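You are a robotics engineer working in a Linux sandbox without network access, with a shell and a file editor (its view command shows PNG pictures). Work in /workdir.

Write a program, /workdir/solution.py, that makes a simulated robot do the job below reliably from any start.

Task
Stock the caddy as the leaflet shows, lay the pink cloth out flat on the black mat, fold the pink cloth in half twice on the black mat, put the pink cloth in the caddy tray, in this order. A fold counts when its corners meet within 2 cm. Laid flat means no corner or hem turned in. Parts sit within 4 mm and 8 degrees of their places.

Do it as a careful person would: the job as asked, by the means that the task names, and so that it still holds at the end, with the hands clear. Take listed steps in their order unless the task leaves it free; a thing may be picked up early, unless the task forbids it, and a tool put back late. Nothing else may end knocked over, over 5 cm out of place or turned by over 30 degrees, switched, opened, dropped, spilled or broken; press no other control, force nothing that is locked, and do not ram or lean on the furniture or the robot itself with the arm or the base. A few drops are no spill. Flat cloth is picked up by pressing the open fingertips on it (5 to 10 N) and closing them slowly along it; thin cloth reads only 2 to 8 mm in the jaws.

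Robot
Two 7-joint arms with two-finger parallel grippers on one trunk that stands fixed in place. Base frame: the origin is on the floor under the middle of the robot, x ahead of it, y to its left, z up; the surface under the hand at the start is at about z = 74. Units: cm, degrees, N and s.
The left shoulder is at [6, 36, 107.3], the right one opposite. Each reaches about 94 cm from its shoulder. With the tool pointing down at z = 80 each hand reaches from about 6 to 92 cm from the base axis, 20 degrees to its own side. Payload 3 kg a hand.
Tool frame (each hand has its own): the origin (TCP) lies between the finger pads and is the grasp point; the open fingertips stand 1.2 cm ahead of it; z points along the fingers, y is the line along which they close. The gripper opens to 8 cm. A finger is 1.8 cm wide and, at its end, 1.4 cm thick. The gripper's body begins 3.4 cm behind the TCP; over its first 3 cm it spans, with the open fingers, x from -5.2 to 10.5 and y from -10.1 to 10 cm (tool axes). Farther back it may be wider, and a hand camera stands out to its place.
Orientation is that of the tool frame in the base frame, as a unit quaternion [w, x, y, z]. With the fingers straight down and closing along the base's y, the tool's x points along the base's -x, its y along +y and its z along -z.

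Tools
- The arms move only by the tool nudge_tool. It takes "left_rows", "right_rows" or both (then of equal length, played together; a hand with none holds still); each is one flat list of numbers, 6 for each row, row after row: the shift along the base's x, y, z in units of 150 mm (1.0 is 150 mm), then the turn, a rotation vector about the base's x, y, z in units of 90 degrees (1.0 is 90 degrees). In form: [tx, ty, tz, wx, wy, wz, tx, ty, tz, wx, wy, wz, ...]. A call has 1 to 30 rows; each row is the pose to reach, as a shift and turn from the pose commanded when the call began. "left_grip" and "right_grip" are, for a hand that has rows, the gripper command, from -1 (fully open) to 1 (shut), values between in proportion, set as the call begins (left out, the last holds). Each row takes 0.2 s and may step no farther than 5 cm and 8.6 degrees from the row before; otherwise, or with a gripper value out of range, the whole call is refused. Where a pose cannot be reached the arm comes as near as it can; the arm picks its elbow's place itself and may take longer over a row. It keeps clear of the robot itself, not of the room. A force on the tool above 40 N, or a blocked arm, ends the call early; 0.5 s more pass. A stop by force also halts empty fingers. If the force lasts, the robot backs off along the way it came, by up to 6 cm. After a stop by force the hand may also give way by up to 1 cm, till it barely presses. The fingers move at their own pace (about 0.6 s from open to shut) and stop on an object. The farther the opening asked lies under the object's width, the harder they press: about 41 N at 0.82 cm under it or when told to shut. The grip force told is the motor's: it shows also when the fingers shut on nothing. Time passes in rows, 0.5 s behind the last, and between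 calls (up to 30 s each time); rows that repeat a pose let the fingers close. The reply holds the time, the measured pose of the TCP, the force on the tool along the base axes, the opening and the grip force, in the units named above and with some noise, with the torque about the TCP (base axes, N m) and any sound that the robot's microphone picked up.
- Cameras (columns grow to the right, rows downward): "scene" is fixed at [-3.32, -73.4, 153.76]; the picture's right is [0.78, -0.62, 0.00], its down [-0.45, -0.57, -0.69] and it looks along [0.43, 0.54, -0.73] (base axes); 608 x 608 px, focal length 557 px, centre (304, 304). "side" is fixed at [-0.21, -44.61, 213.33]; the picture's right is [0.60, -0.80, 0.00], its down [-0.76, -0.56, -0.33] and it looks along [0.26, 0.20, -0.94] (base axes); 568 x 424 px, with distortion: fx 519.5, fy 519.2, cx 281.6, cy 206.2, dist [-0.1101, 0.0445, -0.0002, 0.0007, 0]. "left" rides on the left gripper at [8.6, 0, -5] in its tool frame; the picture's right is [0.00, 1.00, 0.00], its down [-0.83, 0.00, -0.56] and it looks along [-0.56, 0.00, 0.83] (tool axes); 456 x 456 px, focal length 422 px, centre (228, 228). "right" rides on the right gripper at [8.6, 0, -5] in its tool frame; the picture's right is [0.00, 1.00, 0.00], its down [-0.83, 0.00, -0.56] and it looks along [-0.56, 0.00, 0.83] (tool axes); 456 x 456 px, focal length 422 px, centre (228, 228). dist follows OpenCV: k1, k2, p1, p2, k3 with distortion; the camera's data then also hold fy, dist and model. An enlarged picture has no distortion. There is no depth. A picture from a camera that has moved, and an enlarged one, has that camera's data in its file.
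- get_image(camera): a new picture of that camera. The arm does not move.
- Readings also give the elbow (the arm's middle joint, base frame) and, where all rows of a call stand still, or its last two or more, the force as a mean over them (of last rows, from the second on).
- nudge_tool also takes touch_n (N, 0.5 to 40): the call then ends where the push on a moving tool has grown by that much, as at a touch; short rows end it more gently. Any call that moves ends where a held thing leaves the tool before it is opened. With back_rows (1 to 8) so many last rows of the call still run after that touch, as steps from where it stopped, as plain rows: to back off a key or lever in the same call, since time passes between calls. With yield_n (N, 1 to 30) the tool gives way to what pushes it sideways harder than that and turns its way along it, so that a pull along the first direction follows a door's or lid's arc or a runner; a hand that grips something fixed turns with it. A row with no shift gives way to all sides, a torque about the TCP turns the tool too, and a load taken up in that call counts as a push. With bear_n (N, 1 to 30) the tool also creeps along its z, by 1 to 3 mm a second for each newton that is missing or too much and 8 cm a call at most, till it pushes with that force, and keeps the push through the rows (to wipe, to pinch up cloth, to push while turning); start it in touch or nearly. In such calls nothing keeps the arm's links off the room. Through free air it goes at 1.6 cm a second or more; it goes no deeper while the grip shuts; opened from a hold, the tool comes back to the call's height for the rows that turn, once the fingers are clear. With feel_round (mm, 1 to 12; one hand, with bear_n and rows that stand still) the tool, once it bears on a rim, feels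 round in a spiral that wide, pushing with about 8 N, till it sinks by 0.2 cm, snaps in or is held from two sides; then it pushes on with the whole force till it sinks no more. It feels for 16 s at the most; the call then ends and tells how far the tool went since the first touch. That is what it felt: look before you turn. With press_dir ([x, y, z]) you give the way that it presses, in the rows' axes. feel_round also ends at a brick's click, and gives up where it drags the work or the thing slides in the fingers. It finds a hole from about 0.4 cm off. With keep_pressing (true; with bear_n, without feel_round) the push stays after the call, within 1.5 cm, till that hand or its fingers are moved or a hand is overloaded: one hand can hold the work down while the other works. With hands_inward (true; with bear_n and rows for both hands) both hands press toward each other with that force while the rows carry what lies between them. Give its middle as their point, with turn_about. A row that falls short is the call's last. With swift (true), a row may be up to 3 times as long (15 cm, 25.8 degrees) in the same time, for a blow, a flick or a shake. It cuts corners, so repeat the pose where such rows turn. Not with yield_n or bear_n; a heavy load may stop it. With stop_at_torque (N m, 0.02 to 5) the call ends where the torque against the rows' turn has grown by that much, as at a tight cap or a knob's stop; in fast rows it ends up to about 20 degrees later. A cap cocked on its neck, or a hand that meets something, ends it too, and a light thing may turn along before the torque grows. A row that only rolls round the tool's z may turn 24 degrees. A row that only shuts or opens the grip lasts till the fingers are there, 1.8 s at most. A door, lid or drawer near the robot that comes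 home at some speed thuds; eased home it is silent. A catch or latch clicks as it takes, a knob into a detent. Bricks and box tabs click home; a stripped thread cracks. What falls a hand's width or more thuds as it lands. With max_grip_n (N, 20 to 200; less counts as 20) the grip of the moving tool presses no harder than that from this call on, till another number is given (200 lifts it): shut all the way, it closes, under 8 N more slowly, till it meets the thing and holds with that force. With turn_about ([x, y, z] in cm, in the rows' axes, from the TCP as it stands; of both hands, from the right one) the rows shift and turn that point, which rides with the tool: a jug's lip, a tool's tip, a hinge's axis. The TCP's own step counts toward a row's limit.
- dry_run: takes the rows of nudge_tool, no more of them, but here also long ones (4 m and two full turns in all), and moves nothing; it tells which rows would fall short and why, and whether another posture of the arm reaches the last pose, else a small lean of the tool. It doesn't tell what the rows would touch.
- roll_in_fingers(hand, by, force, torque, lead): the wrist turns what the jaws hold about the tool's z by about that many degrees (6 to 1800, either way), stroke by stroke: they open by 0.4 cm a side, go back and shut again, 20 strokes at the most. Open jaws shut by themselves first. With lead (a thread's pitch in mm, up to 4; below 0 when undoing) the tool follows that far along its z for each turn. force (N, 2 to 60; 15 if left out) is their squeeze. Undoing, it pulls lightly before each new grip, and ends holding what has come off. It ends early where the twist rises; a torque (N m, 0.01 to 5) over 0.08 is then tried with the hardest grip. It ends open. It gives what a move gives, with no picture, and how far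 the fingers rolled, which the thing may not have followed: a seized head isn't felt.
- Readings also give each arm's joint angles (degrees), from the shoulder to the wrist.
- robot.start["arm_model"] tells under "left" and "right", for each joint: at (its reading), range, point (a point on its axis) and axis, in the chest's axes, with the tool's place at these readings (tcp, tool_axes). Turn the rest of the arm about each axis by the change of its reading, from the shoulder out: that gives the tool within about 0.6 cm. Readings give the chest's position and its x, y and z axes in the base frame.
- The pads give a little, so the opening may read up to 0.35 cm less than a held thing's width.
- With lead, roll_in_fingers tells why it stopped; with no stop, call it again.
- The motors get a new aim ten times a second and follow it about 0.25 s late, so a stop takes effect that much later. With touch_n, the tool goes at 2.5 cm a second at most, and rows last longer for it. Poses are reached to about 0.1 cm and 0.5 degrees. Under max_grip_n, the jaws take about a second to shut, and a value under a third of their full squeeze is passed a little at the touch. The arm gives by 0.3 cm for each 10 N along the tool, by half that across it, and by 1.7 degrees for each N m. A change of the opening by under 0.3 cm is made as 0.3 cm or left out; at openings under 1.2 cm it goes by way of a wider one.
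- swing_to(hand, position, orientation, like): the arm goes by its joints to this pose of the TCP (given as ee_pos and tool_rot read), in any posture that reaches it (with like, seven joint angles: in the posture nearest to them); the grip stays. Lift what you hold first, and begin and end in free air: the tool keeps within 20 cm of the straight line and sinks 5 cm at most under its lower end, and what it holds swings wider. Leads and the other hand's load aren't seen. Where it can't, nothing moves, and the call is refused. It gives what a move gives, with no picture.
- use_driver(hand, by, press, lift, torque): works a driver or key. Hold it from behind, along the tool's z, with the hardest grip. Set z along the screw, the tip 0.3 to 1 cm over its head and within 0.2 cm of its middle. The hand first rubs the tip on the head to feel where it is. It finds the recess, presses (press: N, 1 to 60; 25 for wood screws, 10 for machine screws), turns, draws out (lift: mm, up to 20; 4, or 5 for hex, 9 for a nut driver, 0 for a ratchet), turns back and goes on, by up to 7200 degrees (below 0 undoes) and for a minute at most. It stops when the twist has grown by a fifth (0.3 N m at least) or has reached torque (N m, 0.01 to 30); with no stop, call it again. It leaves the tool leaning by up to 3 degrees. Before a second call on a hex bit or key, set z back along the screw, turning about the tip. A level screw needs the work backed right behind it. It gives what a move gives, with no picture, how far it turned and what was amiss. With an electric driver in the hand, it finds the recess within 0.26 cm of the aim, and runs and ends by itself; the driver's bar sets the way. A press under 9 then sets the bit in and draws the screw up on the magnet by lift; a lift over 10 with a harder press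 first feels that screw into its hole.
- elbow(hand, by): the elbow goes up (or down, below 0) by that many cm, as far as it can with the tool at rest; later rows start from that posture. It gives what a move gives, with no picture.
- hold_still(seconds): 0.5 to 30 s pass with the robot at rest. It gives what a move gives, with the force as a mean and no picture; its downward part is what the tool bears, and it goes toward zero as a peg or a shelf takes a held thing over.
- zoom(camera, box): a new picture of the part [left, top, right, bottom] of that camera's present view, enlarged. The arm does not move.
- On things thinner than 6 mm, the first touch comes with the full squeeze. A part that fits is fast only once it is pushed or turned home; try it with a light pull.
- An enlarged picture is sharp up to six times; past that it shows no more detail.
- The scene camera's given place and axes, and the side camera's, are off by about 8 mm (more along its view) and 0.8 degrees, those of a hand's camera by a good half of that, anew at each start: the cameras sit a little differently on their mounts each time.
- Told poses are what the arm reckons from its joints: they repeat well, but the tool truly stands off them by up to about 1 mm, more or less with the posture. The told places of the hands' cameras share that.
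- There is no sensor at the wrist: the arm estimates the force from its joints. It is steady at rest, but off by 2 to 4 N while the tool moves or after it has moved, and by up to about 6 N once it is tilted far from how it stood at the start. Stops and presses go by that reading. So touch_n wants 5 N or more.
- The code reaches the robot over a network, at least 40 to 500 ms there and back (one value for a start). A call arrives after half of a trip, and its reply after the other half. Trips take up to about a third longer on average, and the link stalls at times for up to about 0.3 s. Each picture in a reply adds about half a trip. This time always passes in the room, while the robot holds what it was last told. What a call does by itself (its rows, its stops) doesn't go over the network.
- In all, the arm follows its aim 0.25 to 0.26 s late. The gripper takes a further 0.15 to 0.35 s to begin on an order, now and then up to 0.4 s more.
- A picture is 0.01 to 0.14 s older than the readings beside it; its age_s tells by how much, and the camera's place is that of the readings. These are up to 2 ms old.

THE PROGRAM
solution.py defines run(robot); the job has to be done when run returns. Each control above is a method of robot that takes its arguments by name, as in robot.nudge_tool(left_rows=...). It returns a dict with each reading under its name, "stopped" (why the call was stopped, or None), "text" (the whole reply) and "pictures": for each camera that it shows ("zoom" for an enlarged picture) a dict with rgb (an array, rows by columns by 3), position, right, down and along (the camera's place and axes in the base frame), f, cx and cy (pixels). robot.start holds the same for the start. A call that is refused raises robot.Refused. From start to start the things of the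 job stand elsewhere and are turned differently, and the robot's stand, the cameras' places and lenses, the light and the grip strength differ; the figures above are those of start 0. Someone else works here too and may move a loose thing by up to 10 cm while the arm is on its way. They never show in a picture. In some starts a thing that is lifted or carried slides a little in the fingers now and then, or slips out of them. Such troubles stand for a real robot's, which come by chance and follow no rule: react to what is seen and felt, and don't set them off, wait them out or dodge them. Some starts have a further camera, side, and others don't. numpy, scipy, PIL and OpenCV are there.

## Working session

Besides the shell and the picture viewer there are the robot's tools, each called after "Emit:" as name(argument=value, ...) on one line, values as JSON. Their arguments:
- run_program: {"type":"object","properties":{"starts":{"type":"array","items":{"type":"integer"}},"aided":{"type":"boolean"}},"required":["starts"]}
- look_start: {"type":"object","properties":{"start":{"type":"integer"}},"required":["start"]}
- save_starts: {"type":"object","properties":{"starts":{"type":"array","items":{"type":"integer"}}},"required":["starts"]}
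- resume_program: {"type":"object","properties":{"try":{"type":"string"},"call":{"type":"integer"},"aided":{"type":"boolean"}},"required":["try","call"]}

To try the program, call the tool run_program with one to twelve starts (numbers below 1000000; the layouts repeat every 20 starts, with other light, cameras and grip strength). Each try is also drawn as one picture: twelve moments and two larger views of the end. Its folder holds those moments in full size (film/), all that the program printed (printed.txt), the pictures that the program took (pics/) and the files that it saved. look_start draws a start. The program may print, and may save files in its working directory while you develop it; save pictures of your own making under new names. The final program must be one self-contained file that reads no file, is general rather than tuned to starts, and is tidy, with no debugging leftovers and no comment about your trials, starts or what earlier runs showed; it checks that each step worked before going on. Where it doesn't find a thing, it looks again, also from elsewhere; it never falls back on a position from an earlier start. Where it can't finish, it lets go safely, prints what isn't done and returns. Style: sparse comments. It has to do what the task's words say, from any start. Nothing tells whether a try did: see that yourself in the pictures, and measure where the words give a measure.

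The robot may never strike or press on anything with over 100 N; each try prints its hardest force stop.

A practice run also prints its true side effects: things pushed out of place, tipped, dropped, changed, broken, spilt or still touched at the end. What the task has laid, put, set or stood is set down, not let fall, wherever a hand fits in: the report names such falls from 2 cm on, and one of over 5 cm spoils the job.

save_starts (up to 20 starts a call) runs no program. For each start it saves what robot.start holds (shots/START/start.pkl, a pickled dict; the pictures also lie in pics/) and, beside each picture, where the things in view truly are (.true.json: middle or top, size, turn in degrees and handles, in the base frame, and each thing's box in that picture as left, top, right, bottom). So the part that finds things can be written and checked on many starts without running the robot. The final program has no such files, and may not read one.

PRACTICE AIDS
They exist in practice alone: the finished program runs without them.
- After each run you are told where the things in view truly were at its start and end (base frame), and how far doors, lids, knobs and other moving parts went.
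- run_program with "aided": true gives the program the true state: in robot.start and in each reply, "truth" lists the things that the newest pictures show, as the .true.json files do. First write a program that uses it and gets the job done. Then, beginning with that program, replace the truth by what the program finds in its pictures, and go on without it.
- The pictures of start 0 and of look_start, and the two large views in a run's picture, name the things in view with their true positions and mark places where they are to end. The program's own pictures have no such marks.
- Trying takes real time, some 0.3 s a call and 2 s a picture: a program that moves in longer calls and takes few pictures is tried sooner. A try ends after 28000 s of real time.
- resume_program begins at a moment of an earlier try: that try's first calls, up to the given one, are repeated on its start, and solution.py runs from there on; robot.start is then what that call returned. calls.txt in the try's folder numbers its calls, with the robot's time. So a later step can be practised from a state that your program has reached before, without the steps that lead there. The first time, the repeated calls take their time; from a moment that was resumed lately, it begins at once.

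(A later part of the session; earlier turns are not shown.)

```bash
cd /workdir && wc -l src2/*.py solution.py && cat src2/i_run.py && cat fin.sh && nproc
```

```text
   195 src2/a_base.py
   276 src2/b_vision.py
   115 src2/c_bench.py
   128 src2/d_stock.py
   109 src2/e_shape.py
   193 src2/f_hands.py
   160 src2/g_spread.py
   211 src2/h_fold.py
    51 src2/i_run.py
    22 src2/t_air.py
    17 src2/t_chat.py
    41 src2/t_data.py
    71 src2/t_dev.py
     7 src2/t_pile.py
    37 src2/t_run.py
    16 src2/t_stock.py
    10 src2/t_x.py
    29 src2/t_x_fin.py
    39 src2/t_x_fold.py
    10 src2/t_x_stow.py
  1411 solution.py
  3148 total


# ---------------------------------------------------------------- the job

ATTEMPTS = 7
STEPS = STOCK, FLATTEN, FOLD, STOW = ("stock the caddy", "lay the cloth flat on the mat",
                                      "fold the cloth twice, corner on corner", "put the cloth in the tray")


def put_cloth_away(handler, done):
    """Lays the cloth flat, folds and stows it; a fold that misses is opened out and made anew."""
    spreader = Spreader(handler)
    folder = Folder(handler, spreader.home)
    for attempts_left in reversed(range(ATTEMPTS)):
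        done -= {FLATTEN, FOLD, STOW}
        shape = spreader.run()
        done.add(FLATTEN)
        try:
            shape = folder.fold_second(folder.fold_first(shape))
            if folder.neat_on_mat(shape):
                done.add(FOLD)
            elif attempts_left:
                raise Failed("a layer falls short of the corner")
            shape = folder.stow(shape.centre)
            done.add(STOW)
            if not folder.neat_in_tray(shape):
                done.discard(FOLD)
                raise Failed("a layer has slipped back from the corner")
            return
        except Failed as trouble:
            if not attempts_left:
                raise
            print(f"cloth: {trouble}; starting over")
            handler.put_down()


def run(robot):
    bench, handler, done = Bench(robot), None, set()
    try:
        bench.survey()
        handler = Handler(bench)
        Stocker(bench).run()
        done.add(STOCK)
        put_cloth_away(handler, done)
    except (Failed, robot.Refused) as trouble:
        print(f"stopping: {trouble}")
        if handler:
            handler.put_down()
    bench.rest(*HANDS)
    undone = [step for step in STEPS if step not in done]
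    print("not done: " + "; ".join(undone) if undone else "the job is done")
#!/bin/bash
cd /workdir; python3 - <<'PY'
import glob,re
s=''.join(open(f).read() for f in sorted(glob.glob('src2/[a-s]_*.py')))
s=s.replace("    def note(self, *what):\n        pass\n\n","")
s=re.sub(r'(?m)^ *self\.note\(.*\)\n','',s)
assert 'note(' not in s and 'self.P' not in s
open('solution.py','w').write(s)
PY
python3 -m pyflakes solution.py; python3 -c "import ast;ast.parse(open('/workdir/solution.py').read())"; wc -l solution.py; awk 'length>130' solution.py | wc -l
2
```

```bash
cd /workdir && ls src2 && cat src2/h_*.py
```

```text
a_base.py
b_vision.py
c_bench.py
d_stock.py
e_shape.py
f_hands.py
g_spread.py
h_fold.py
i_run.py
t_air.py
t_chat.py
t_data.py
t_dev.py
t_pile.py
t_run.py
t_stock.py
t_x.py
t_x_fin.py
t_x_fold.py
t_x_stow.py
x_fold_111.txt
x_fold_C.txt


# ---------------------------------------------------------------- folding and stowing

# While a hanging fold is drawn out: the hands' distance from where they start, and their height over the table.
FOLD_WAY = ((0, 20.0), (0, 16.8), (5, 15.0), (10, 11.0), (16, 5.5), (19, 3.8))
FOLD_END = 2.7
# The hand's way into the tray: its distance from where it ends, and its height over the table.
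STOW_WAY = ((15.5, 16.0), (13.5, 13.0), (7.5, 10.5), (2.5, 6.5), (0, 3.8))
SCOOP_OPENING = 6.5
# Lifting by the hems: the hand's way over the cloth, and its rise.
SCOOP_WAY = ((2, 5), (7, 11), (11, 17), (11, 26))
# Raising the fin: the right hand's way back, its rise and its pitch; the left hand's way after it and its rise.
FIN_WAY = ((1, 2, 8, 0.5, 0), (2.5, 2.8, 5, 1.4, 0), (3.7, 3.3, 2, 2.2, 0.3), (3.7, 3.3, 2, 2.2, 0.9))
# Where the folded cloth is pressed, as distances from the two hems that meet at its open corner.
PRESSES = ((5, 5), (3.4, 1.4), (2.4, 1.4), (2.2, 0.7), (1.7, 1.4), (1.0, 1.4))
FINGER_CORNER = vec(0.9, 1.4, FINGERTIP)


class Folder:
    """Folds by pinching both ends of the fold line, lifting till the halves hang together, and drawing them out."""

    def __init__(self, handler, home):
        self.do, self.arms, self.mat, self.home = handler, handler.arms, handler.mat, home
        self.bench = handler.bench

    def note(self, *what):
        pass

    def draw_out(self, start, end, thickness=0.0):
        """Lays down what hangs between the hands, the point between them going from start to end."""
        held = {h: self.arms.aim[h] for h in HANDS}
        direction, span = unit(end - start), held[LEFT][:2] - held[RIGHT][:2]
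        across = vec(-direction[1], direction[0])
        across *= np.sign(across @ span)
        turn = wrap(bearing(across) - bearing(span))
        way = [(start + run * direction, z) for run, z in FOLD_WAY] + [(end, FOLD_END)]
        paths = {h: [shifted(p, dz=9)] + [pose(xy + SIDE[h] * across * norm(span) / 2, TABLE + z + thickness, p[3] + turn, p[4])
                                          for xy, z in way] for h, p in held.items()}
        self.do.carry({h: path[:2] for h, path in paths.items()}, step=2.0)
        self.do.carry({h: path[2:] for h, path in paths.items()}, step=1.5)
        self.do.release()

    def fold_first(self, shape):
        near_right, far_right, far_left, near_left = shape.frame()
        ends = {-1: (near_left + near_right) / 2, 1: (far_left + far_right) / 2}
        line = unit(ends[1] - ends[-1])
        far = LEFT if shape.centre[1] > 0 else RIGHT
        grips = {}
        for hand, side in ((OTHER[far], -1), (far, 1)):
            spot = ends[side] - side * 1.3 * line
            worst = pose(spot - SIDE[hand] * 8 * self.mat.v, TABLE + 2, bearing(line))
            grips[hand] = touching(spot, 0, bearing(line), 15 if side < 0 else leaned(hand, worst, 16, False)[4])
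        self.bench.rest(*HANDS)
        self.do.pinch(grips)
        self.draw_out(self.home + 15 * self.mat.v, self.home - 6.5 * self.mat.v)
        shape = self.do.see(self.home, 42)
        self.note("fold1", shape, shape.frame(), shape.hem_lengths(), shape.shortfalls())
        if not shape.fills(CLOTH, CLOTH / 2, (1.5, 1.0)):
            raise Failed("the corners of the first fold do not meet")
        return shape

    def take_fold(self, fold, yaw):
        """A pinch bears on the upper layer alone, except right at the fold."""
        inset = -0.22
        for _ in range(5):
            try:
                self.do.pinch({RIGHT: touching(fold + inset * heading(yaw), 0, yaw, 16)}, opening=5, lift=0.1)
            except Failed:
                inset += 0.2
                continue
            if self.arms.width(RIGHT) > 0.29:
                return
            self.arms.move(RIGHT, shifted(self.arms.aim[RIGHT], dz=-0.11))
            self.do.release(opening=5)
            inset -= 0.14
        raise Failed("the fingers did not get hold of the fold")

    def take_both_layers(self, fold, yaw):
        """Held at the fold and drawn back, both layers rise in a fin, which grows between the left fingertips."""
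        out = heading(yaw)
        self.take_fold(fold, yaw)
        held, guide = self.arms.aim[RIGHT], touching(fold + 12.2 * out, TABLE + 3.5, yaw - 180, 14)
        self.bench.travel({LEFT: shifted(guide, *10 * out)}, opening=2.4)
        self.bench.travel({LEFT: guide}, height=guide[2])
        self.do.press([LEFT], -0.45)
        guide[2] = self.arms.aim[LEFT][2]
        self.note("beak", self.bench.view(LEFT))
        self.do.carry({RIGHT: [pose(held[:2] - back * out, held[2] + rise, yaw, pitch) for back, rise, pitch, _, _ in FIN_WAY],
                       LEFT: [shifted(guide, *-ahead * out, rise) for _, _, _, ahead, rise in FIN_WAY]}, step=0.6)
        self.note("inside", self.bench.view(LEFT))
        self.do.shut([LEFT])
        self.do.holding.add(LEFT)
        self.note("shut", self.bench.view(LEFT), self.arms.width(LEFT), self.arms.width(RIGHT))
        if not 0.33 < self.arms.width(LEFT) < 0.62:
            raise Failed("the fingers did not get hold of both layers")
        left, right = self.arms.aim[LEFT], self.arms.aim[RIGHT]
        self.do.carry({LEFT: [pose(right[:2] + norm((left - right)[:3]) * out, right[2] + 1, yaw - 180, 14)],
                       RIGHT: [pose(right, right[2] + 1, yaw, 12)]}, step=1.0)

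    def fold_second(self, shape):
        near_right, far_right, far_left, near_left = frame = shape.frame()
        yaw = bearing(far_right - near_right + far_left - near_left) + 90
        self.bench.rest(*HANDS)
        self.take_both_layers(shape.hem_at(frame.mean(0) - 7.5 * heading(yaw), -heading(yaw)), yaw)
        x, y = self.mat.centre
        side = np.clip(9 - y, -1, 1.8)
        end = self.mat.point(max(-15, 41 - x), side)
        self.draw_out(self.mat.point(min(12, 77 - x), side), end, 0.2)
        shape = self.do.see(end + 6.5 * self.mat.u, 30)
        self.note("fold2", shape, shape.frame(), shape.hem_lengths(), shape.shortfalls())
        if not shape.fills(CLOTH / 2, CLOTH / 2, (1.6, 1.6)):
            raise Failed("the corners of the second fold do not meet")
        return shape

    def press_corner(self, corner, ahead, yaw):
        """Presses the open corner flat. Returns whether it is as thick as four layers that all reach it."""
        spots = [corner - back * heading(ahead) - aside * heading(ahead + 90) for back, aside in PRESSES]
        tipped = pose((0, 0), TABLE + 4.6, yaw, 9, -11)
        goals = [shifted(tipped, *xy - attitude(tipped).apply(FINGER_CORNER)[:2]) for xy in spots]
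        hand = RIGHT if stretch_of(RIGHT, goals[-1]) < 67 else LEFT
        self.bench.rest(OTHER[hand])
        heights = []
        for goal in goals:
            self.bench.travel({hand: goal}, height=goal[2] if heights else CLEAR, opening=0)
            self.do.press([hand])
            self.arms.wait(1.0)
            now = self.arms.measured(hand)
            heights.append(now[2] + attitude(now).apply(FINGER_CORNER)[2])
            self.arms.move(hand, goal)
        self.arms.move(hand, at_height(goals[-1], CLEAR))
        extra = np.array(heights[-2:]) - heights[0]
        print(f"cloth: the open corner feels {10 * extra.mean():+.1f} mm thicker than the middle")
        return extra.mean() > 0.045 and extra.max() < 0.22

    def neat_on_mat(self, shape):
        yaw = Box.around(shape.outline).yaw
        return self.press_corner(shape.frame()[2], yaw, yaw)

    def neat_in_tray(self, shape):
        """The hand keeps short of the tray's near wall and of the parts that stand beside the corner."""
        tray = self.bench.tray()
        corner = tray.point(*np.clip(tray.local(shape.frame()[3]), -9, 7.2))
        return self.press_corner(corner, Box.around(shape.outline).yaw + 90, tray.yaw + 90)

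    def scoop(self, hem, yaw):
        """Takes all four hems: one finger pushes them along the mat against the other, which stands on the cloth."""
        def low_tip(opening, roll):
            return heading(roll) @ (FINGERTIP, opening / 2 + 1.4)

        inward, wide = heading(yaw - 90), SCOOP_OPENING
        start = leaned(RIGHT, pose(hem + (wide / 2 - 0.5) * inward, TABLE + 1.5, yaw, 0, -4), 10, False)
        self.bench.travel({RIGHT: at_height(start, TABLE + 4)}, opening=wide)
        self.do.press([RIGHT], 0.12)
        start = self.arms.aim[RIGHT]
        for opening in np.arange(wide - 0.7, 0.7, -0.7):
            roll = min(4 * (wide + 1.4) / (opening + 1.4), 8)
            z = start[2] + low_tip(opening, roll) - low_tip(wide, 4)
            self.arms.move(RIGHT, pose(start[:2] + (wide - opening) / 2 * inward, z, *start[3:5], -roll), opening=opening)
        self.do.shut([RIGHT])
        self.do.holding.add(RIGHT)
        held = self.arms.aim[RIGHT]
        self.note("scooped", self.arms.width(RIGHT))
        self.do.carry({RIGHT: [shifted(held, *run * inward, rise) for run, rise in SCOOP_WAY]}, step=1.8)

    def hangs_folded(self):
        """Had a layer been missed, the cloth would have come open and still reach the mat."""
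        under = self.arms.aim[RIGHT][:2]
        self.bench.travel({LEFT: pose(under + 26 * self.mat.v, TABLE + 20, self.mat.yaw - 90, 20)}, opening=8)
        view = self.bench.view(LEFT)
        pink = view.sample(pink_mask(view), Plan(under, 6, 0.2).xy, CLOTH_LEVEL).mean()
        self.note("hang", view, pink)
        self.bench.rest(LEFT)
        return pink < 0.03

    def pat(self, above):
        """Presses down the pleat that the fingers have left."""
        self.bench.travel({RIGHT: above}, height=above[2] + 2, opening=0)
        self.do.press([RIGHT], 0.11)
        self.arms.wait(0.5)
        self.arms.move(RIGHT, above)

    def stow(self, centre):
        self.bench.locate_caddy()
        shape = self.do.see(centre, 30)
        self.note("fold2", shape, shape.frame(), shape.hem_lengths(), shape.shortfalls())
        tray, box = self.bench.tray(), Box.around(shape.outline)
        self.bench.rest(LEFT)
        self.scoop(shape.hem_at(box.point(4.5, box.size[1] / 2), box.v), box.yaw)
        if not self.hangs_folded():
            raise Failed("the cloth came open as it was lifted")
        end = tray.point(-3, 3.7)
        way = [pose(end + run * heading(tray.yaw - 35), TABLE + z, tray.yaw + 85) for run, z in STOW_WAY]
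        self.do.carry({RIGHT: [at_height(self.arms.aim[RIGHT], TABLE + 33), at_height(way[0], TABLE + 33), way[0]]}, step=2.0)
        self.do.carry({RIGHT: way}, step=1.5)
        self.do.release(opening=3)
        self.do.last_seen = tray.centre
        for v in (4.2, 0):
            self.pat(pose(tray.point(-3, v), TABLE + 6, tray.yaw + 90))
        return self.see_in_tray()

    def see_in_tray(self):
        self.bench.locate_caddy()
        tray = self.bench.tray()
        shape = Shape(self.bench.look(RIGHT, tray.centre, TABLE, 32), TABLE + 1.2)
        if shape.area < 15:
            raise Failed("the cloth is not in the tray")
        self.note("tray", shape, shape.frame(), shape.hem_lengths(), tray.local(shape.frame()))
        if not 0.2 < shape.area / CLOTH ** 2 < 0.27 or np.abs(tray.local(shape.outline)).max() > tray.size[0] / 2 + 0.6:
            raise Failed("the cloth does not lie folded in the tray")
        return shape
```

```bash
cd /workdir && cat src2/a_base.py src2/g_spread.py
```

```text
"""Stocks the caddy, lays the pink cloth flat, folds it twice and puts it in the tray. Units: cm, degrees, N."""
from collections import namedtuple

import cv2
import numpy as np
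from scipy import ndimage, optimize
from scipy.spatial.transform import Rotation

LEFT, RIGHT = "left", "right"
HANDS = (LEFT, RIGHT)
SIDE = {LEFT: 1, RIGHT: -1}
OTHER = {LEFT: RIGHT, RIGHT: LEFT}
SHOULDER = {LEFT: np.array([6.0, 36.0, 107.3]), RIGHT: np.array([6.0, -36.0, 107.3])}
TOOL_DOWN = Rotation.from_quat([0, 1, 0, 0])
CAMERA_IN_TOOL = np.array([8.6, 0.0, -5.0])
CAMERA_TILT = 34.2
FINGERTIP = 1.2


class Failed(Exception):
    """A step did not work."""


def vec(*values):
    return np.array(values, float)


def norm(v):
    return float(np.linalg.norm(v))


def unit(v):
    return np.asarray(v, float) / max(norm(v), 1e-9)


def heading(degrees):
    return vec(np.cos(np.radians(degrees)), np.sin(np.radians(degrees)))


def bearing(v):
    return float(np.degrees(np.arctan2(v[1], v[0])))


def wrap(angle, period=360.0):
    return (angle + period / 2) % period - period / 2


def cross(a, b):
    return a[..., 0] * b[..., 1] - a[..., 1] * b[..., 0]


def pose(xy, z, yaw=0.0, pitch=0.0, roll=0.0):
    """Fingers down at yaw, pitch, roll 0; pitch tips them toward the heading, away from the hand camera."""
    return vec(xy[0], xy[1], z, yaw, pitch, roll)


def attitude(p):
    return Rotation.from_euler("ZYX", [p[3], -p[4], p[5]], degrees=True) * TOOL_DOWN


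def stretch_of(hand, p):
    """How far the wrist is from the shoulder in this pose."""
    fingers = attitude(p).apply([0, 0, 1])
    flange = p[:3] - 20.7 * fingers - SHOULDER[hand]
    axial = flange @ fingers
    return float(np.hypot(axial, norm(flange - axial * fingers) - 8.8))


def leaned(hand, p, most=30, sideways=True):
    """The pose, with the fingers tipped away from the shoulder or toward it as far as the arm's reach asks for."""
    outward = heading(bearing(p[:2] - SHOULDER[hand][:2]) - p[3]) * (1 if stretch_of(hand, p) > 45 else -1)
    outward = outward if sideways else vec(np.sign(outward[0]), 0)
    for lean in range(0, most + 1, 2):
        tipped = p + vec(0, 0, 0, 0, *outward * lean)
        if 25 < stretch_of(hand, tipped) < 69.5:
            break
    return tipped


def look_pose(hand, xy, z, distance, yaw=0.0, above=(0, 8)):
    """A pose whose camera looks at (xy, z) from this distance, as steeply as the arm's reach allows.

    above: how many degrees over the picture's middle the spot may show, at least and at most."""
    outward = bearing(xy - SHOULDER[hand][:2])
    for tilt in range(above[0], 56, 4):
        back = max(0, tilt - above[1])
        for turn in (yaw,) if back < 10 else (yaw, outward):
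            p = pose(xy - heading(turn) * distance * heading(back)[1], z + distance * heading(back)[0], turn, tilt - CAMERA_TILT)
            p[:3] -= attitude(p).apply(CAMERA_IN_TOOL)
            if stretch_of(hand, p) < 68.5:
                return p
    return p


def shifted(p, dx=0.0, dy=0.0, dz=0.0):
    return p + vec(dx, dy, dz, 0, 0, 0)


def at_height(p, z):
    return shifted(p, dz=z - p[2])


class Arms:
    """Moves the hands along straight paths through absolute poses."""

    def __init__(self, robot):
        self.robot = robot
        self.reading = robot.start
        self.aim = {h: self.measured(h, 0.0) for h in HANDS}

    def measured(self, hand, near_yaw=None):
        w, x, y, z = self.reading[hand + "_tool_rot"]
        yaw, pitch, roll = (Rotation.from_quat([x, y, z, w]) * TOOL_DOWN.inv()).as_euler("ZYX", degrees=True)
        near_yaw = self.aim[hand][3] if near_yaw is None else near_yaw
        return vec(*self.reading[hand + "_ee_pos"], near_yaw + wrap(yaw - near_yaw), -pitch, roll)

    def width(self, hand):
        return self.reading[hand + "_width"]

    def _samples(self, paths, step, turn):
        rows = {h: [] for h in paths}
        last = {h: self.aim[h] for h in paths}
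        for goals in zip(*paths.values()):
            goals = dict(zip(paths, goals))
            n = max(max(norm((goals[h] - last[h])[:3]) / step, norm((goals[h] - last[h])[3:]) / turn) for h in paths)
            n = max(1, int(np.ceil(n - 1e-6)))
            for h in paths:
                rows[h] += [last[h] + (goals[h] - last[h]) * k / n for k in range(1, n + 1)]
            last = goals
        return rows

    def _rows(self, hand, poses):
        start = self.aim[hand]
        turns = [(attitude(p) * attitude(start).inv()).as_rotvec(degrees=True) for p in poses]
        return [float(v) for p, w in zip(poses, turns) for v in (*(p - start)[:3] / 15, *w / 90)]

    def follow(self, paths, step=4.5, turn=7.5, opening=None, **options):
        """Plays one list of poses per hand together. Returns why it stopped, or None."""
        rows = self._samples(paths, step, turn)
        total, done = len(next(iter(rows.values()))), 0
        while done < total:
            count = min(30, total - done, int(165 / turn))
            call = dict(options)
            for h in paths:
                call[h + "_rows"] = self._rows(h, rows[h][done:done + count])
                if opening is not None:
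                    call[h + "_grip"] = float(np.clip(1 - opening / 4, -1, 1))
            self.reading = self.robot.nudge_tool(**call)
            done += count
            stopped = self.reading["stopped"]
            for h in paths:
                self.aim[h] = rows[h][done - 1]
                now = self.measured(h)
                off = max(norm((now - self.aim[h])[:3]), norm((now - self.aim[h])[3:]) / 5)
                if stopped or off > 0.4 or "bear_n" in options:
                    self.aim[h] = now
                if off > 1.5 and not stopped and "bear_n" not in options:
                    stopped = "out of reach"
            if stopped:
                return stopped
        return None

    def move(self, hand, *poses, **options):
        return self.follow({hand: poses}, **options)

    def swing(self, hand, p, joints):
        x, y, z, w = attitude(p).as_quat()
        try:
            self.reading = self.robot.swing_to(hand=hand, position=p[:3].tolist(), orientation=[w, x, y, z],
                                               like=joints.tolist())
            self.aim[hand] = self.measured(hand, p[3])
        except self.robot.Refused as refusal:
            print(f"the {hand} arm keeps its posture: {refusal}")

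    def raise_elbow(self, hand):
        try:
            self.reading = self.robot.elbow(hand=hand, by=20)
        except self.robot.Refused as refusal:
            print(f"the {hand} elbow stays where it is: {refusal}")

    def set_opening(self, hands, opening, rows=1, **options):
        return self.follow({h: [self.aim[h]] * rows for h in hands}, opening=opening, **options)

    def wait(self, seconds):
        self.reading = self.robot.hold_still(seconds=seconds)

    def picture(self, camera):
        return self.robot.get_image(camera=camera)["pictures"][camera]

    def settle(self, hand):
        """Takes out what the hand stands off its aim, in free air."""
        goal = self.aim[hand]
        if norm((self.measured(hand) - goal)[:2]) > 0.06:
            self.aim[hand] = self.measured(hand)
            self.move(hand, shifted(goal, dz=0.4), goal)


# ---------------------------------------------------------------- laying the cloth flat

class Spreader:
    """Opens the crumpled cloth and lays it flat on the mat."""

    def __init__(self, handler):
        self.do, self.arms, self.mat = handler, handler.arms, handler.mat
        x, y = self.mat.centre
        self.home = self.mat.point(-1.8, 1.8)
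        self.work = vec(max(45, x - 10), np.clip(0, y + 7, y + 22))
        self.near_end = self.mat.point(min(max(-16, 35 - x), 48.5 - x), 6)
        self.far_end = self.mat.point(14.5, 4.2)
        self.pull = 5

    def note(self, *what):
        pass

    def run(self):
        """Returns the cloth's outline once it lies flat."""
        shape, rounds = self.do.see(), 0
        self.note("pile", shape)
        for attempt in range(14):
            self.pull = 5 if attempt < 3 else 10
            try:
                if self.mat.local(shape.centre)[1] < -20:
                    self.do.fetch(shape)
                    shape = self.do.see()
                if rounds >= (5 if shape.area > 0.88 * CLOTH ** 2 else 3) or not self.can_take(shape, -1):
                    rounds = 0
                    self.open_out(shape)
                else:
                    self.lay_again(shape, -1)
                rounds += 1
                shape = self.do.see(self.near_end + 12 * self.mat.u)
                self.note("toward", shape, shape.corners(self.mat))
                if self.can_take(shape, 1):
                    self.lay_again(shape, 1)
                    shape = self.smooth(self.do.see(self.home + 4 * self.mat.u, 44))
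                    if self.is_flat(shape):
                        return shape
            except Failed as trouble:
                print(f"cloth: {trouble}; trying again")
                self.note("FAILED", trouble)
                self.do.put_down()
                shape, rounds = self.do.see(), rounds + 1
                self.note("after", shape)
        raise Failed("the cloth does not lie flat")

    def is_flat(self, shape):
        on_mat = (np.abs(self.mat.local(shape.outline)) < self.mat.size / 2 + 0.2).all()
        return (on_mat and shape.area > 0.955 * CLOTH ** 2 and shape.hem_lengths().min() > CLOTH - 1
                and shape.shortfalls().max() < 1.4)

    def take_tip(self, shape, tips):
        """Pinches one of the tips with the left hand. Returns the yaw at which the cloth trails to the right."""
        for tip in tips:
            inward = shape.inward(tip)
            yaw = wrap(inward + 35, 180) - 35
            grip = leaned(LEFT, pose(shape.pinch_near(tip, yaw), TABLE + 1.5, yaw), most=16, sideways=False)
            if stretch_of(LEFT, grip) < 70.5 and self.mat.local(grip[:2])[1] > -10:
                self.do.pinch({LEFT: grip}, height=TABLE + 7)
                return self.mat.yaw + (-90 if abs(wrap(yaw - inward)) < 90 else 70)
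        raise Failed("no end of the cloth is in reach")

    def hold_diagonal(self, shape):
        """Hung by one corner, the cloth trails the opposite one; hung by any other point, it trails some corner."""
        tips, end = shape.tips(), self.work + 21 * self.mat.v
        for _ in range(4):
            self.do.bench.rest(RIGHT)
            yaw = self.take_tip(shape, tips)
            self.do.lay({LEFT: pose(end, 0, yaw)}, self.mat.v, 41)
            shape, tip = self.do.see_tip(RIGHT, end - 31 * self.mat.v, -self.mat.v)
            self.note("kite", shape, tip, norm(tip - end))
            if norm(tip - end) > 31:
                turn = np.clip(shape.inward(tip), 60, 120)
                grip = self.do.beside_caddy(pose(shape.pinch_near(tip, turn), 0, turn))
                self.do.pinch({RIGHT: grip}, height=TABLE + 4)
                return {LEFT: yaw - self.mat.yaw, RIGHT: 90}
            self.do.release()
            tips = [tip] + shape.tips()
        raise Failed("two opposite corners were not found")

    def open_out(self, shape):
        """The taut diagonal is laid as a triangle; its upper apex and one end of the diagonal are then neighbours."""
        yaws = self.hold_diagonal(shape)
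        u, v = self.mat.u, self.mat.v
        apex = self.work - 7 * u + 3 * v
        gap = self.do.stretch(apex, self.do.gap() - 3, 37, TABLE + 29, yaws, pull=8)
        self.note("diagonal", gap)
        if gap < 31:
            raise Failed("the hands do not hold opposite corners")
        ends = self.do.side_by_side(apex + 22 * u, gap, 0, yaws)
        ends[RIGHT][4] = 15
        self.do.lay(ends, u, 24)
        self.do.release([LEFT])
        shape, tip = self.do.see_tip(LEFT, apex + 5 * u + 4 * v, -u)
        self.note("triangle", shape, tip)
        yaw = np.clip(shape.inward(tip), -30, 10)
        grip = pose(shape.pinch_near(tip, yaw), TABLE + 9, yaw)
        self.do.bench.travel({LEFT: shifted(grip, *12 * v)})
        self.do.pinch({LEFT: grip}, height=TABLE + 4, over=TABLE + 7)
        yaws = {LEFT: -50, RIGHT: 50}
        gap = self.do.stretch(self.near_end + 15 * u, 20, 28, TABLE + 36, yaws)
        self.note("edge", gap)
        self.do.lay(self.do.side_by_side(self.near_end, gap, 0, yaws), -u, 28)
        self.do.release()

    def corner_grips(self, shape, way):
        """Pinches at the two far corners (way 1) or the two near ones (way -1)."""
        corners = dict(zip((RIGHT, LEFT), shape.corners(self.mat)[[1, 2] if way > 0 else [0, 3]]))
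        turn = np.clip(wrap(bearing(corners[LEFT] - corners[RIGHT]) - 90), -25, 25)
        yaws = {h: turn - 90 * SIDE[h] for h in HANDS}
        grips = {h: pose(shape.pinch_inside(corners[h], yaws[h]), TABLE + 1.5, yaws[h]) for h in HANDS}
        while not self.do.clears_caddy(grips[RIGHT] + vec(0, 0, 0, 0, -18, 0)):
            grips[RIGHT][:2] += 0.5 * self.mat.v
        return grips

    def can_take(self, shape, way):
        grips = self.corner_grips(shape, way)
        return (shape.area > 0.6 * CLOTH ** 2 and grips[LEFT][1] - grips[RIGHT][1] > 18
                and all(22 < stretch_of(h, p) < 71 and self.mat.local(p[:2])[0] < 12.5 for h, p in grips.items()))

    def lay_again(self, shape, way):
        """Takes two corners and draws the cloth out behind them, away from the robot or toward it."""
        self.do.pinch({h: self.do.beside_caddy(p) for h, p in self.corner_grips(shape, way).items()})
        yaws, end, direction = {LEFT: -90, RIGHT: 90}, self.far_end if way > 0 else self.near_end, way * self.mat.u
        gap = self.do.stretch(end - 16 * direction, min(self.do.gap(), 26) - 1, 28, TABLE + 33, yaws, self.pull)
        self.note("edge", gap)
        ends = self.do.side_by_side(end, gap, 0, yaws)
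        for hand in HANDS:
            ends[hand][5] = 18 * SIDE[hand] * (way > 0)
        self.do.lay(ends, direction, 28)
        self.do.release()

    def draw_home(self, shape):
        """Draws the cloth to its place by the near hem, which unrolls what is tucked under the far one."""
        right, _, _, left = shape.frame()
        along = unit(left - right)
        outward = vec(-along[1], along[0])
        starts = {h: shape.hem_at((left + right) / 2 + SIDE[h] * 11.5 * along, outward) - 2.2 * outward for h in HANDS}
        self.do.slide(starts, {h: self.home - (CLOTH / 2 - 1.8) * self.mat.u + SIDE[h] * 11.5 * self.mat.v for h in HANDS})

    def smooth(self, shape):
        self.note("away", shape, shape.frame(), shape.hem_lengths(), shape.shortfalls())
        for _ in range(2):
            lengths, near_hem = shape.hem_lengths(), self.mat.local(shape.frame()[[0, 3]])[:, 0].mean()
            if self.is_flat(shape) or shape.area < 0.8 * CLOTH ** 2 or lengths[3] < CLOTH - 2 or near_hem < -15.8:
                break
            self.draw_home(shape)
            shape = self.do.see(self.home, 44)
            self.note("drawn", shape, self.mat.local(shape.frame()), shape.hem_lengths(), shape.shortfalls())
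        curled = shape.frame()[shape.shortfalls() > 0.9]
        if len(curled) and shape.hem_lengths().min() > CLOTH - 1:
            for corner in curled:
                self.do.brush(LEFT if corner[1] > shape.centre[1] else RIGHT, corner, unit(corner - shape.centre))
            shape = self.do.see(self.home, 44)
            self.note("brushed", shape, self.mat.local(shape.frame()), shape.hem_lengths(), shape.shortfalls())
        return shape
```

```bash
cd /workdir && cat src2/d_stock.py src2/f_hands.py src2/c_bench.py
```

```text
# ---------------------------------------------------------------- stocking the caddy

HOLE_FLOOR = TABLE + 0.7


class Stocker:
    """Stands each part in the hole of its size, in the leaflet's order, with the right hand."""

    def __init__(self, bench):
        self.bench, self.arms = bench, bench.arms
        self.places, self.holes = {}, {}

    def run(self):
        self.overview()
        for part in PARTS:
            for _ in range(6):
                try:
                    self.stock(part)
                    break
                except Failed as trouble:
                    print(f"{part.name}: {trouble}; trying again")
                    self.arms.set_opening([RIGHT], min(8, part.diameter + 2), rows=2)
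                    self.overview()
            else:
                raise Failed(f"the {part.name} is not in the caddy")

    def overview(self):
        view = self.bench.locate_caddy()
        for part in PARTS:
            hole = find_hole(view, self.bench.caddy.centre, part.hole, 15)
            if hole is not None:
                self.holes[part] = hole
            places = self.loose(view, part)
            if places:
                self.places[part] = places[0]
        self.last_overview = view

    def loose(self, view, part):
        return [xy for xy, _ in find_part(view, part) if not self.bench.in_caddy(xy)]

    def look_down(self, xy, z, yaw=0.0):
        return self.bench.look(RIGHT, xy, z, 23, yaw=yaw, above=(0, 20))

    def stock(self, part):
        if part not in self.holes:
            raise Failed("its hole was not seen")
        view = self.look_down(self.holes[part], DECK + 2)
        if self.seated(view, part):
            return
        hole = find_hole(view, self.holes[part], part.hole, 2.0)
        if hole is None:
            raise Failed("its hole is not where it was")
        self.holes[part] = hole
        self.pick(part, *self.locate(part))
        self.insert(part)
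        if not self.seated(self.look_down(hole, DECK + 2), part):
            raise Failed("it does not stand in its hole")
        self.places[part] = hole

    def seated(self, view, part):
        return any(match > 0.5 and norm(xy - self.holes[part]) < 0.7 for xy, match in find_part(view, part, HOLE_FLOOR))

    def candidates(self, part):
        yield from self.loose(self.last_overview, part)[:3]
        for u, v in ((-16, 0), (-12, -22), (-12, 22), (5, -24), (8, 20)):
            yield from self.loose(self.bench.look(RIGHT, self.bench.caddy.point(u, v), TABLE, 44), part)[:2]

    def locate(self, part):
        """Where the part stands, seen from straight above, and the yaw to take it with."""
        for xy in self.candidates(part):
            for _ in range(3):
                yaw = self.grasp_yaw(part, xy)
                view = self.look_down(xy, TABLE + part.height - 2, yaw)
                found = [(p, match) for p, match in find_part(view, part) if match > 0.3 and not self.bench.in_caddy(p)]
                if not found:
                    break
                xy, match = found[0]
                if norm(xy - view.place[:2]) < 1.2:
                    if match > 0.62:
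                        return xy, yaw
                    break
        raise Failed("it was not found standing")

    def neighbours(self, part):
        return [(xy, other) for other, xy in self.places.items() if other != part]

    def grasp_yaw(self, part, xy):
        """The yaw nearest to straight ahead at which the fingers keep clear of the other parts."""
        def room(yaw):
            tips = [xy + side * (part.diameter / 2 + d) * heading(yaw + 90) for side in (-1, 1) for d in (1.5, 3)]
            return min([2.2] + [norm(t - q) - other.diameter / 2 for t in tips for q, other in self.neighbours(part)])
        return max(range(-45, 135, 15), key=lambda yaw: room(yaw) - abs(yaw) / 300)

    def pick(self, part, xy, yaw):
        grasp = pose(xy, TABLE + part.grip, yaw)
        self.bench.travel({RIGHT: at_height(grasp, TABLE + 15)}, height=TABLE + 15, opening=part.diameter + 2)
        if not any(norm(p - xy) < 1.1 for p, _ in find_part(self.bench.view(RIGHT), part)):
            raise Failed("it has been moved")
        self.arms.settle(RIGHT)
        if self.arms.move(RIGHT, grasp, step=1.0, touch_n=6):
            raise Failed("the fingers met something on the way down")
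        self.arms.set_opening([RIGHT], 0, rows=3)
        if abs(self.arms.width(RIGHT) - part.diameter) > 0.5:
            raise Failed(f"the jaws closed to {self.arms.width(RIGHT)} cm")

    def check_hold(self, part):
        if self.arms.width(RIGHT) < part.diameter - 0.6:
            raise Failed("it slipped out of the fingers")

    def insert(self, part):
        start, hole = self.arms.aim[RIGHT], self.holes[part]
        way = np.linspace(start[:2], hole, 30)
        tops = [HOLE_FLOOR + other.height for q, other in self.neighbours(part)
                if np.linalg.norm(way - q, axis=1).min() < 5.5]
        height = max(tops + [DECK]) + 1.5 + part.grip
        self.bench.travel({RIGHT: pose(hole, DECK + 0.7 + part.grip, self.bench.caddy.yaw)}, height=height, step=3)
        self.check_hold(part)
        self.arms.settle(RIGHT)
        bottom = HOLE_FLOOR + part.grip
        self.arms.move(RIGHT, at_height(self.arms.aim[RIGHT], bottom - 0.5), step=0.3, touch_n=6)
        for radius in (4, 8):
            if self.arms.aim[RIGHT][2] < bottom + 1.2:
                break
            self.arms.move(RIGHT, self.arms.aim[RIGHT], bear_n=10, feel_round=radius)
            self.check_hold(part)
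        self.arms.set_opening([RIGHT], part.diameter + 1.2, rows=2)


# ---------------------------------------------------------------- handling cloth

EMPTY = 0.13
LAY_RUN = (0.0, 3.5, 8.5, 19.5, 45.0)
LAY_HEIGHT = (3.4, 5.3, 8.8, 18.8, 46.0)
HAND_BODY = np.array([(x, y, -3.4) for x, half in ((-5.2, 10), (0, 10), (5.2, 10), (8, 4), (11, 3))
                      for y in np.linspace(-half, half, 7)])


def touching(xy, z, yaw, pitch):
    """The leaning pose whose fingertips come down with their lower edge at xy."""
    p = pose(xy, z, yaw, pitch)
    return shifted(p, *-attitude(p).apply([0.9 * np.clip(pitch / 4, -1, 1), 0, FINGERTIP])[:2])


def off_table(p):
    """The pose, raised as far as the hand's body needs."""
    return at_height(p, max(p[2], TABLE + 1.2 - attitude(p).apply(HAND_BODY)[:, 2].min()))


class Handler:
    """The ways of taking, carrying and putting down the cloth."""

    def __init__(self, bench):
        self.bench, self.arms, self.mat = bench, bench.arms, bench.mat
        self.holding = set()
        self.last_seen = self.mat.point(0, 25)

    def see(self, near=None, distance=50):
        """The whole cloth from above, with both hands free."""
        if self.arms.aim[LEFT][1] - self.arms.aim[RIGHT][1] < 12:
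            self.bench.rest(*HANDS)
        spots = [self.last_seen if near is None else near] + [self.mat.point(0, v) for v in (0, 35, -35)]
        for spot in spots:
            for extra in (0, 4, 10, 18):
                hand = min(HANDS, key=lambda h: norm(spot - SHOULDER[h][:2]) - 3 * SIDE[h])
                aside = self.bench.rest_pose(OTHER[hand])
                aside[1] = SIDE[hand] * min(SIDE[hand] * aside[1], SIDE[hand] * spot[1] - 42)
                self.bench.travel({hand: look_pose(hand, spot, TABLE, distance + extra, above=(7, 7)),
                                   OTHER[hand]: aside}, exact=False, opening=8)
                shape = Shape(self.bench.view(hand))
                if shape.area < 15:
                    break
                spot = self.last_seen = Box.around(shape.outline).centre
                if shape.whole or extra == 18:
                    return shape
        raise Failed("the pink cloth was not found")

    def see_tip(self, hand, near, direction):
        """The cloth's end in this direction, while the other hand holds it."""
        for _ in range(3):
            shape = Shape(self.bench.look(hand, near, TABLE, 34))
            if shape.area < 15:
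                near = near - 10 * direction
                continue
            near = shape.extreme(direction)
            if shape.plan.at(shape.in_view, near + 2 * direction):
                return shape, near
        raise Failed("the cloth's end was not seen")

    def press(self, hands, deeper=0.15):
        """Feels for the surface with each hand, then bears on it with a few newtons."""
        for hand in hands:
            start = self.arms.aim[hand]
            self.arms.move(hand, at_height(start, TABLE + 0.6), step=0.3, touch_n=5)
            self.arms.aim[hand] = at_height(start, self.arms.aim[hand][2])
        self.arms.follow({h: [shifted(self.arms.aim[h], dz=-deeper)] for h in hands})

    def shut(self, hands):
        """Fingers that judder on the mat stop the call and take the pressure off; they then press again, lightly."""
        start = {h: self.arms.aim[h] for h in hands}
        for _ in range(6):
            if not self.arms.set_opening(hands, 0, rows=2):
                break
            self.arms.follow({h: [at_height(start[h], max(start[h][2], self.arms.aim[h][2] - 0.11))] for h in hands})

    def pinch(self, grips, opening=PINCH_OPENING, height=TABLE + 3.2, over=CLEAR, lift=0.9):
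        self.bench.travel({h: at_height(p, height) for h, p in grips.items()}, height=over, opening=opening)
        missing = list(grips)
        for deeper in (0.15, 0.2, 0.25):
            self.press(missing, deeper)
            self.shut(missing)
            self.arms.follow({h: [shifted(self.arms.aim[h], dz=lift)] for h in missing})
            self.holding |= {h for h in missing if self.arms.width(h) >= EMPTY}
            missing = [h for h in missing if h not in self.holding]
            if not missing:
                return
            self.arms.follow({h: [shifted(self.arms.aim[h], dz=0.8)] for h in missing})
            self.arms.set_opening(missing, opening)
        raise Failed("the fingers did not get hold of the cloth")

    def carry(self, paths, step=3.0, **options):
        """Follows the paths, leaning the hands where the reach needs it, and checks that the cloth is still held."""
        paths = {h: [off_table(leaned(h, p)) for p in path] for h, path in paths.items()}
        stopped = self.arms.follow(paths, step=step, **options)
        if any(self.arms.width(h) < EMPTY - 0.03 for h in self.holding):
            raise Failed("the cloth slipped out of the fingers")
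        if stopped and "touch_n" not in options:
            raise Failed(stopped)
        return stopped

    def side_by_side(self, middle, gap, z, yaws):
        return {h: pose(middle + SIDE[h] * gap / 2 * self.mat.v, z, self.mat.yaw + yaws[h]) for h in HANDS}

    def gap(self):
        return norm(self.arms.aim[LEFT][:2] - self.arms.aim[RIGHT][:2])

    def stretch(self, middle, gap, most, z, yaws, pull=5):
        """Lifts the cloth with both hands and draws them apart till it is taut. Returns their distance."""
        start = self.side_by_side(middle, gap, z, yaws)
        rise = {h: at_height((self.arms.aim[h] * 3 + start[h]) / 4, (self.arms.aim[h][2] + z) / 2) for h in HANDS}
        self.carry({h: [rise[h], start[h]] for h in HANDS})
        taut = self.carry({h: [p] for h, p in self.side_by_side(middle, most, z, yaws).items()}, step=0.22, touch_n=pull)
        return self.gap() - (0.4 if taut else 0)

    def lay(self, ends, direction, length):
        """Draws the hanging cloth onto the table, the hands coming down to their ends along direction."""
        runs = [length] + [s for s in LAY_RUN[::-1] if s < length - 1]
        paths = {h: [at_height(shifted(end, *-direction * s), TABLE + np.interp(s, LAY_RUN, LAY_HEIGHT)) for s in runs]
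                 for h, end in ends.items()}
        top = {h: shifted(path[0], dz=3) for h, path in paths.items()}
        self.carry({h: [at_height(self.arms.aim[h], max(self.arms.aim[h][2], top[h][2] - 12)), top[h]] for h in ends})
        self.carry(paths, step=2.0)

    def release(self, hands=HANDS, opening=4.0):
        hands = [h for h in hands if h in self.holding]
        if hands:
            self.holding -= set(hands)
            self.arms.set_opening(hands, opening, rows=2)
            self.arms.follow({h: [shifted(self.arms.aim[h], dz=8)] for h in hands})

    def put_down(self):
        """After a mishap: sets down on the mat whatever is still held."""
        held = [h for h in self.holding if self.arms.width(h) >= EMPTY - 0.03]
        if len(held) == 1:
            hand = held[0]
            self.release([OTHER[hand]])
            self.bench.rest(OTHER[hand])
            goal = pose(self.mat.point(-6, 5), TABLE + 48, -60 * SIDE[hand])
            self.arms.move(hand, leaned(hand, at_height(self.arms.aim[hand], goal[2])), leaned(hand, goal), step=3)
        if held:
            self.arms.follow({h: [leaned(h, at_height(self.arms.aim[h], TABLE + 6))] for h in held}, step=2.5)
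            self.last_seen = np.mean([self.arms.aim[h][:2] for h in held], 0)
        self.release()

    def fetch(self, shape):
        """Brings the cloth back to the mat from the tray or from beside the caddy."""
        self.bench.locate_caddy()
        tray = self.bench.tray()
        spots = shape.plan.xy[shape.depth > min(2.5, 0.8 * shape.depth.max())][::7]
        free = [xy for xy in spots if (np.abs(tray.local(xy)) < (4, 5)).all() or not self.bench.in_caddy(xy, 6)]
        if not free:
            raise Failed("the cloth lies where the fingers cannot take it")
        spot = min(free, key=lambda xy: norm(xy - tray.centre))
        self.pinch({RIGHT: leaned(RIGHT, pose(spot, TABLE + 2, tray.yaw + 90), most=16, sideways=False)}, height=TABLE + 8)
        self.put_down()

    def clears_caddy(self, p):
        return not any(self.bench.in_caddy(xy, -0.3) for xy in (p[:3] + attitude(p).apply(HAND_BODY))[:, :2])

    def beside_caddy(self, p):
        """The pose, leaned away from the parts in the caddy as far as the hand's body needs."""
        for lean in range(0, 23, 2):
            tipped = p + vec(0, 0, 0, 0, *heading(bearing(-self.mat.v) - p[3]) * lean)
            if self.clears_caddy(tipped):
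                return tipped
        raise Failed("the caddy is in the way")

    def fingertips_at(self, hand, xy):
        return self.beside_caddy(leaned(hand, pose(xy, TABLE + 1.7, self.mat.yaw), most=20, sideways=False))

    def slide(self, starts, ends):
        """Presses the shut fingertips on the cloth's leading hem and draws it over the mat."""
        goals = {h: self.fingertips_at(h, ends[h]) for h in HANDS}
        self.bench.travel({h: shifted(goals[h], *starts[h] - ends[h], 1.2) for h in HANDS}, opening=0)
        self.press(HANDS, 0.1)
        for _ in range(3):
            if not self.arms.follow({h: [at_height(goals[h], self.arms.aim[h][2])] for h in HANDS}, step=0.45, bear_n=6):
                break
        self.arms.follow({h: [shifted(self.arms.aim[h], dz=4)] for h in HANDS})

    def brush(self, hand, corner, outward):
        """Skims over the cloth toward a corner that has curled up."""
        end = self.fingertips_at(hand, corner + outward)
        start = shifted(end, *-9 * outward)
        self.bench.rest(OTHER[hand])
        self.bench.travel({hand: shifted(start, dz=1.8)}, opening=0)
        self.press([hand], -0.5)
        z = self.arms.aim[hand][2] - 0.42
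        self.arms.move(hand, at_height(start, z), at_height(end, z), step=0.6)
        self.arms.move(hand, shifted(self.arms.aim[hand], dz=4))


# ---------------------------------------------------------------- the bench

CLEAR = TABLE + 17
REST_JOINTS = vec(-15, -32, 0, 148, 0, 65, -15)


class Bench:
    """Finds the mat and the caddy, and learns how the hand cameras sit."""

    def __init__(self, robot):
        self.arms = Arms(robot)
        self.mounts = {h: np.zeros(6) for h in HANDS}
        self.mat = self.caddy = None

    def view(self, hand):
        return View(self.arms.picture(hand), self.mounts[hand], self.arms.width(hand))

    def travel(self, goals, height=CLEAR, exact=True, **options):
        """Takes the hands to their goals by way of a safe height."""
        for last_try in (False, True):
            paths = {}
            for hand, goal in goals.items():
                start = self.arms.aim[hand]
                paths[hand] = [at_height(start, max(start[2], height)), at_height(goal, max(goal[2], height)), goal]
            keep = [k for k in range(3) if k == 1 or any(norm(p[k] - (p[1] if k else self.arms.aim[h])) > 0.01
                                                         for h, p in paths.items())]
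            stopped = self.arms.follow({h: [p[k] for k in keep] for h, p in paths.items()}, **options)
            if stopped != "out of reach" or last_try:
                break
            for hand in HANDS:
                self.arms.raise_elbow(hand)
        if stopped and exact:
            raise Failed(f"the hand did not get to its place: {stopped}")

    def look(self, hand, xy, z, distance, **options):
        self.travel({hand: look_pose(hand, xy, z, distance, **options)}, exact=False, opening=8)
        return self.view(hand)

    def rest_pose(self, hand):
        return pose((42, 46 * SIDE[hand]), 110)

    def rest(self, *hands):
        """Takes the hands out of the way, and back to their usual posture if the elbow has wandered."""
        self.travel({h: self.rest_pose(h) for h in hands}, exact=False, opening=8)
        for hand in hands:
            if np.abs(self.arms.reading[hand + "_joint angles"] - REST_JOINTS).max() > 15:
                self.arms.swing(hand, self.rest_pose(hand), REST_JOINTS)

    def survey(self):
        self.arms.follow({h: [at_height(self.arms.aim[h], 112), pose((46, y), 122, 0, -22)]
                          for h, y in ((LEFT, 14), (RIGHT, -28))}, opening=8)
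        views = [(h, self.view(h)) for h in HANDS]
        mat, whole = find_mat([v for _, v in views])
        for spot in (vec(65, 0), vec(55, 30), vec(55, -40), vec(75, 20), vec(75, -20)):
            if whole:
                break
            spot = spot if mat is None else (mat.centre * 3 + spot) / 4
            hand = LEFT if spot[1] > 0 else RIGHT
            self.rest(OTHER[hand])
            views.append((hand, self.look(hand, spot, TABLE, 58)))
            mat, whole = find_mat([v for _, v in views])
        if not whole:
            dark = max(view.smooth.mean() for _, view in views) < 12
            raise Failed("the black mat was not found" + (": the pictures are black" if dark else ""))
        for spread in (0, 3, 6):
            self.mat = mat
            views += self.corner_views(spread)
            self.mat, mounts, error = calibrate(views, mat, self.mounts)
            if error < 0.08:
                self.mounts = mounts
                return
            mat = find_mat([v for _, v in views])[0] or mat
        raise Failed("the hand cameras could not be lined up with the mat")

    def corner_views(self, spread):
        """Both hands look at the mat's near corners from several sides and heights."""
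        views = []
        for yaw, distance, pitch in ((-60, 32, None), (-60, 0, 0), (0, 22, None), (60, 0, 0), (60, 32, None), (0, 46, None)):
            goals = {}
            for hand in HANDS:
                corner = self.mat.point(-self.mat.size[0] / 2, SIDE[hand] * self.mat.size[1] / 2)
                spot = corner + vec(5 + spread, SIDE[hand])
                if pitch is None:
                    goals[hand] = look_pose(hand, spot, TABLE, max(distance, 28), yaw)
                else:
                    goals[hand] = pose(spot - 6 * heading(yaw) + vec(3, 0), CLEAR + 2, yaw, pitch)
            if goals[LEFT][1] - goals[RIGHT][1] > 30:
                self.travel(goals, exact=False)
                views += [(h, self.view(h)) for h in HANDS]
        return views

    def locate_caddy(self):
        self.rest(LEFT)
        guess = self.mat.point(0, -self.mat.size[1]) if self.caddy is None else self.caddy.centre
        for offset in ((0, 0), (0, -15), (10, 10), (-15, 15)):
            spot = guess + offset
            for back in (6, 3, 0):
                view = self.look(RIGHT, spot - (back, 0), TABLE, 54)
                box, whole = find_caddy(view)
                if whole:
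                    if self.caddy is None or not self.in_caddy(box.corners(), 0.5):
                        self.caddy = box
                    return view
                if box is None:
                    break
                spot = box.centre
        raise Failed("the caddy was not found")

    def in_caddy(self, xy, margin=0.0):
        return bool((np.abs(self.caddy.local(xy)) < self.caddy.size / 2 + margin).all())

    def tray(self):
        return Box(self.caddy.point(0, -2.7), self.caddy.yaw, (18.6, 18.6))
```

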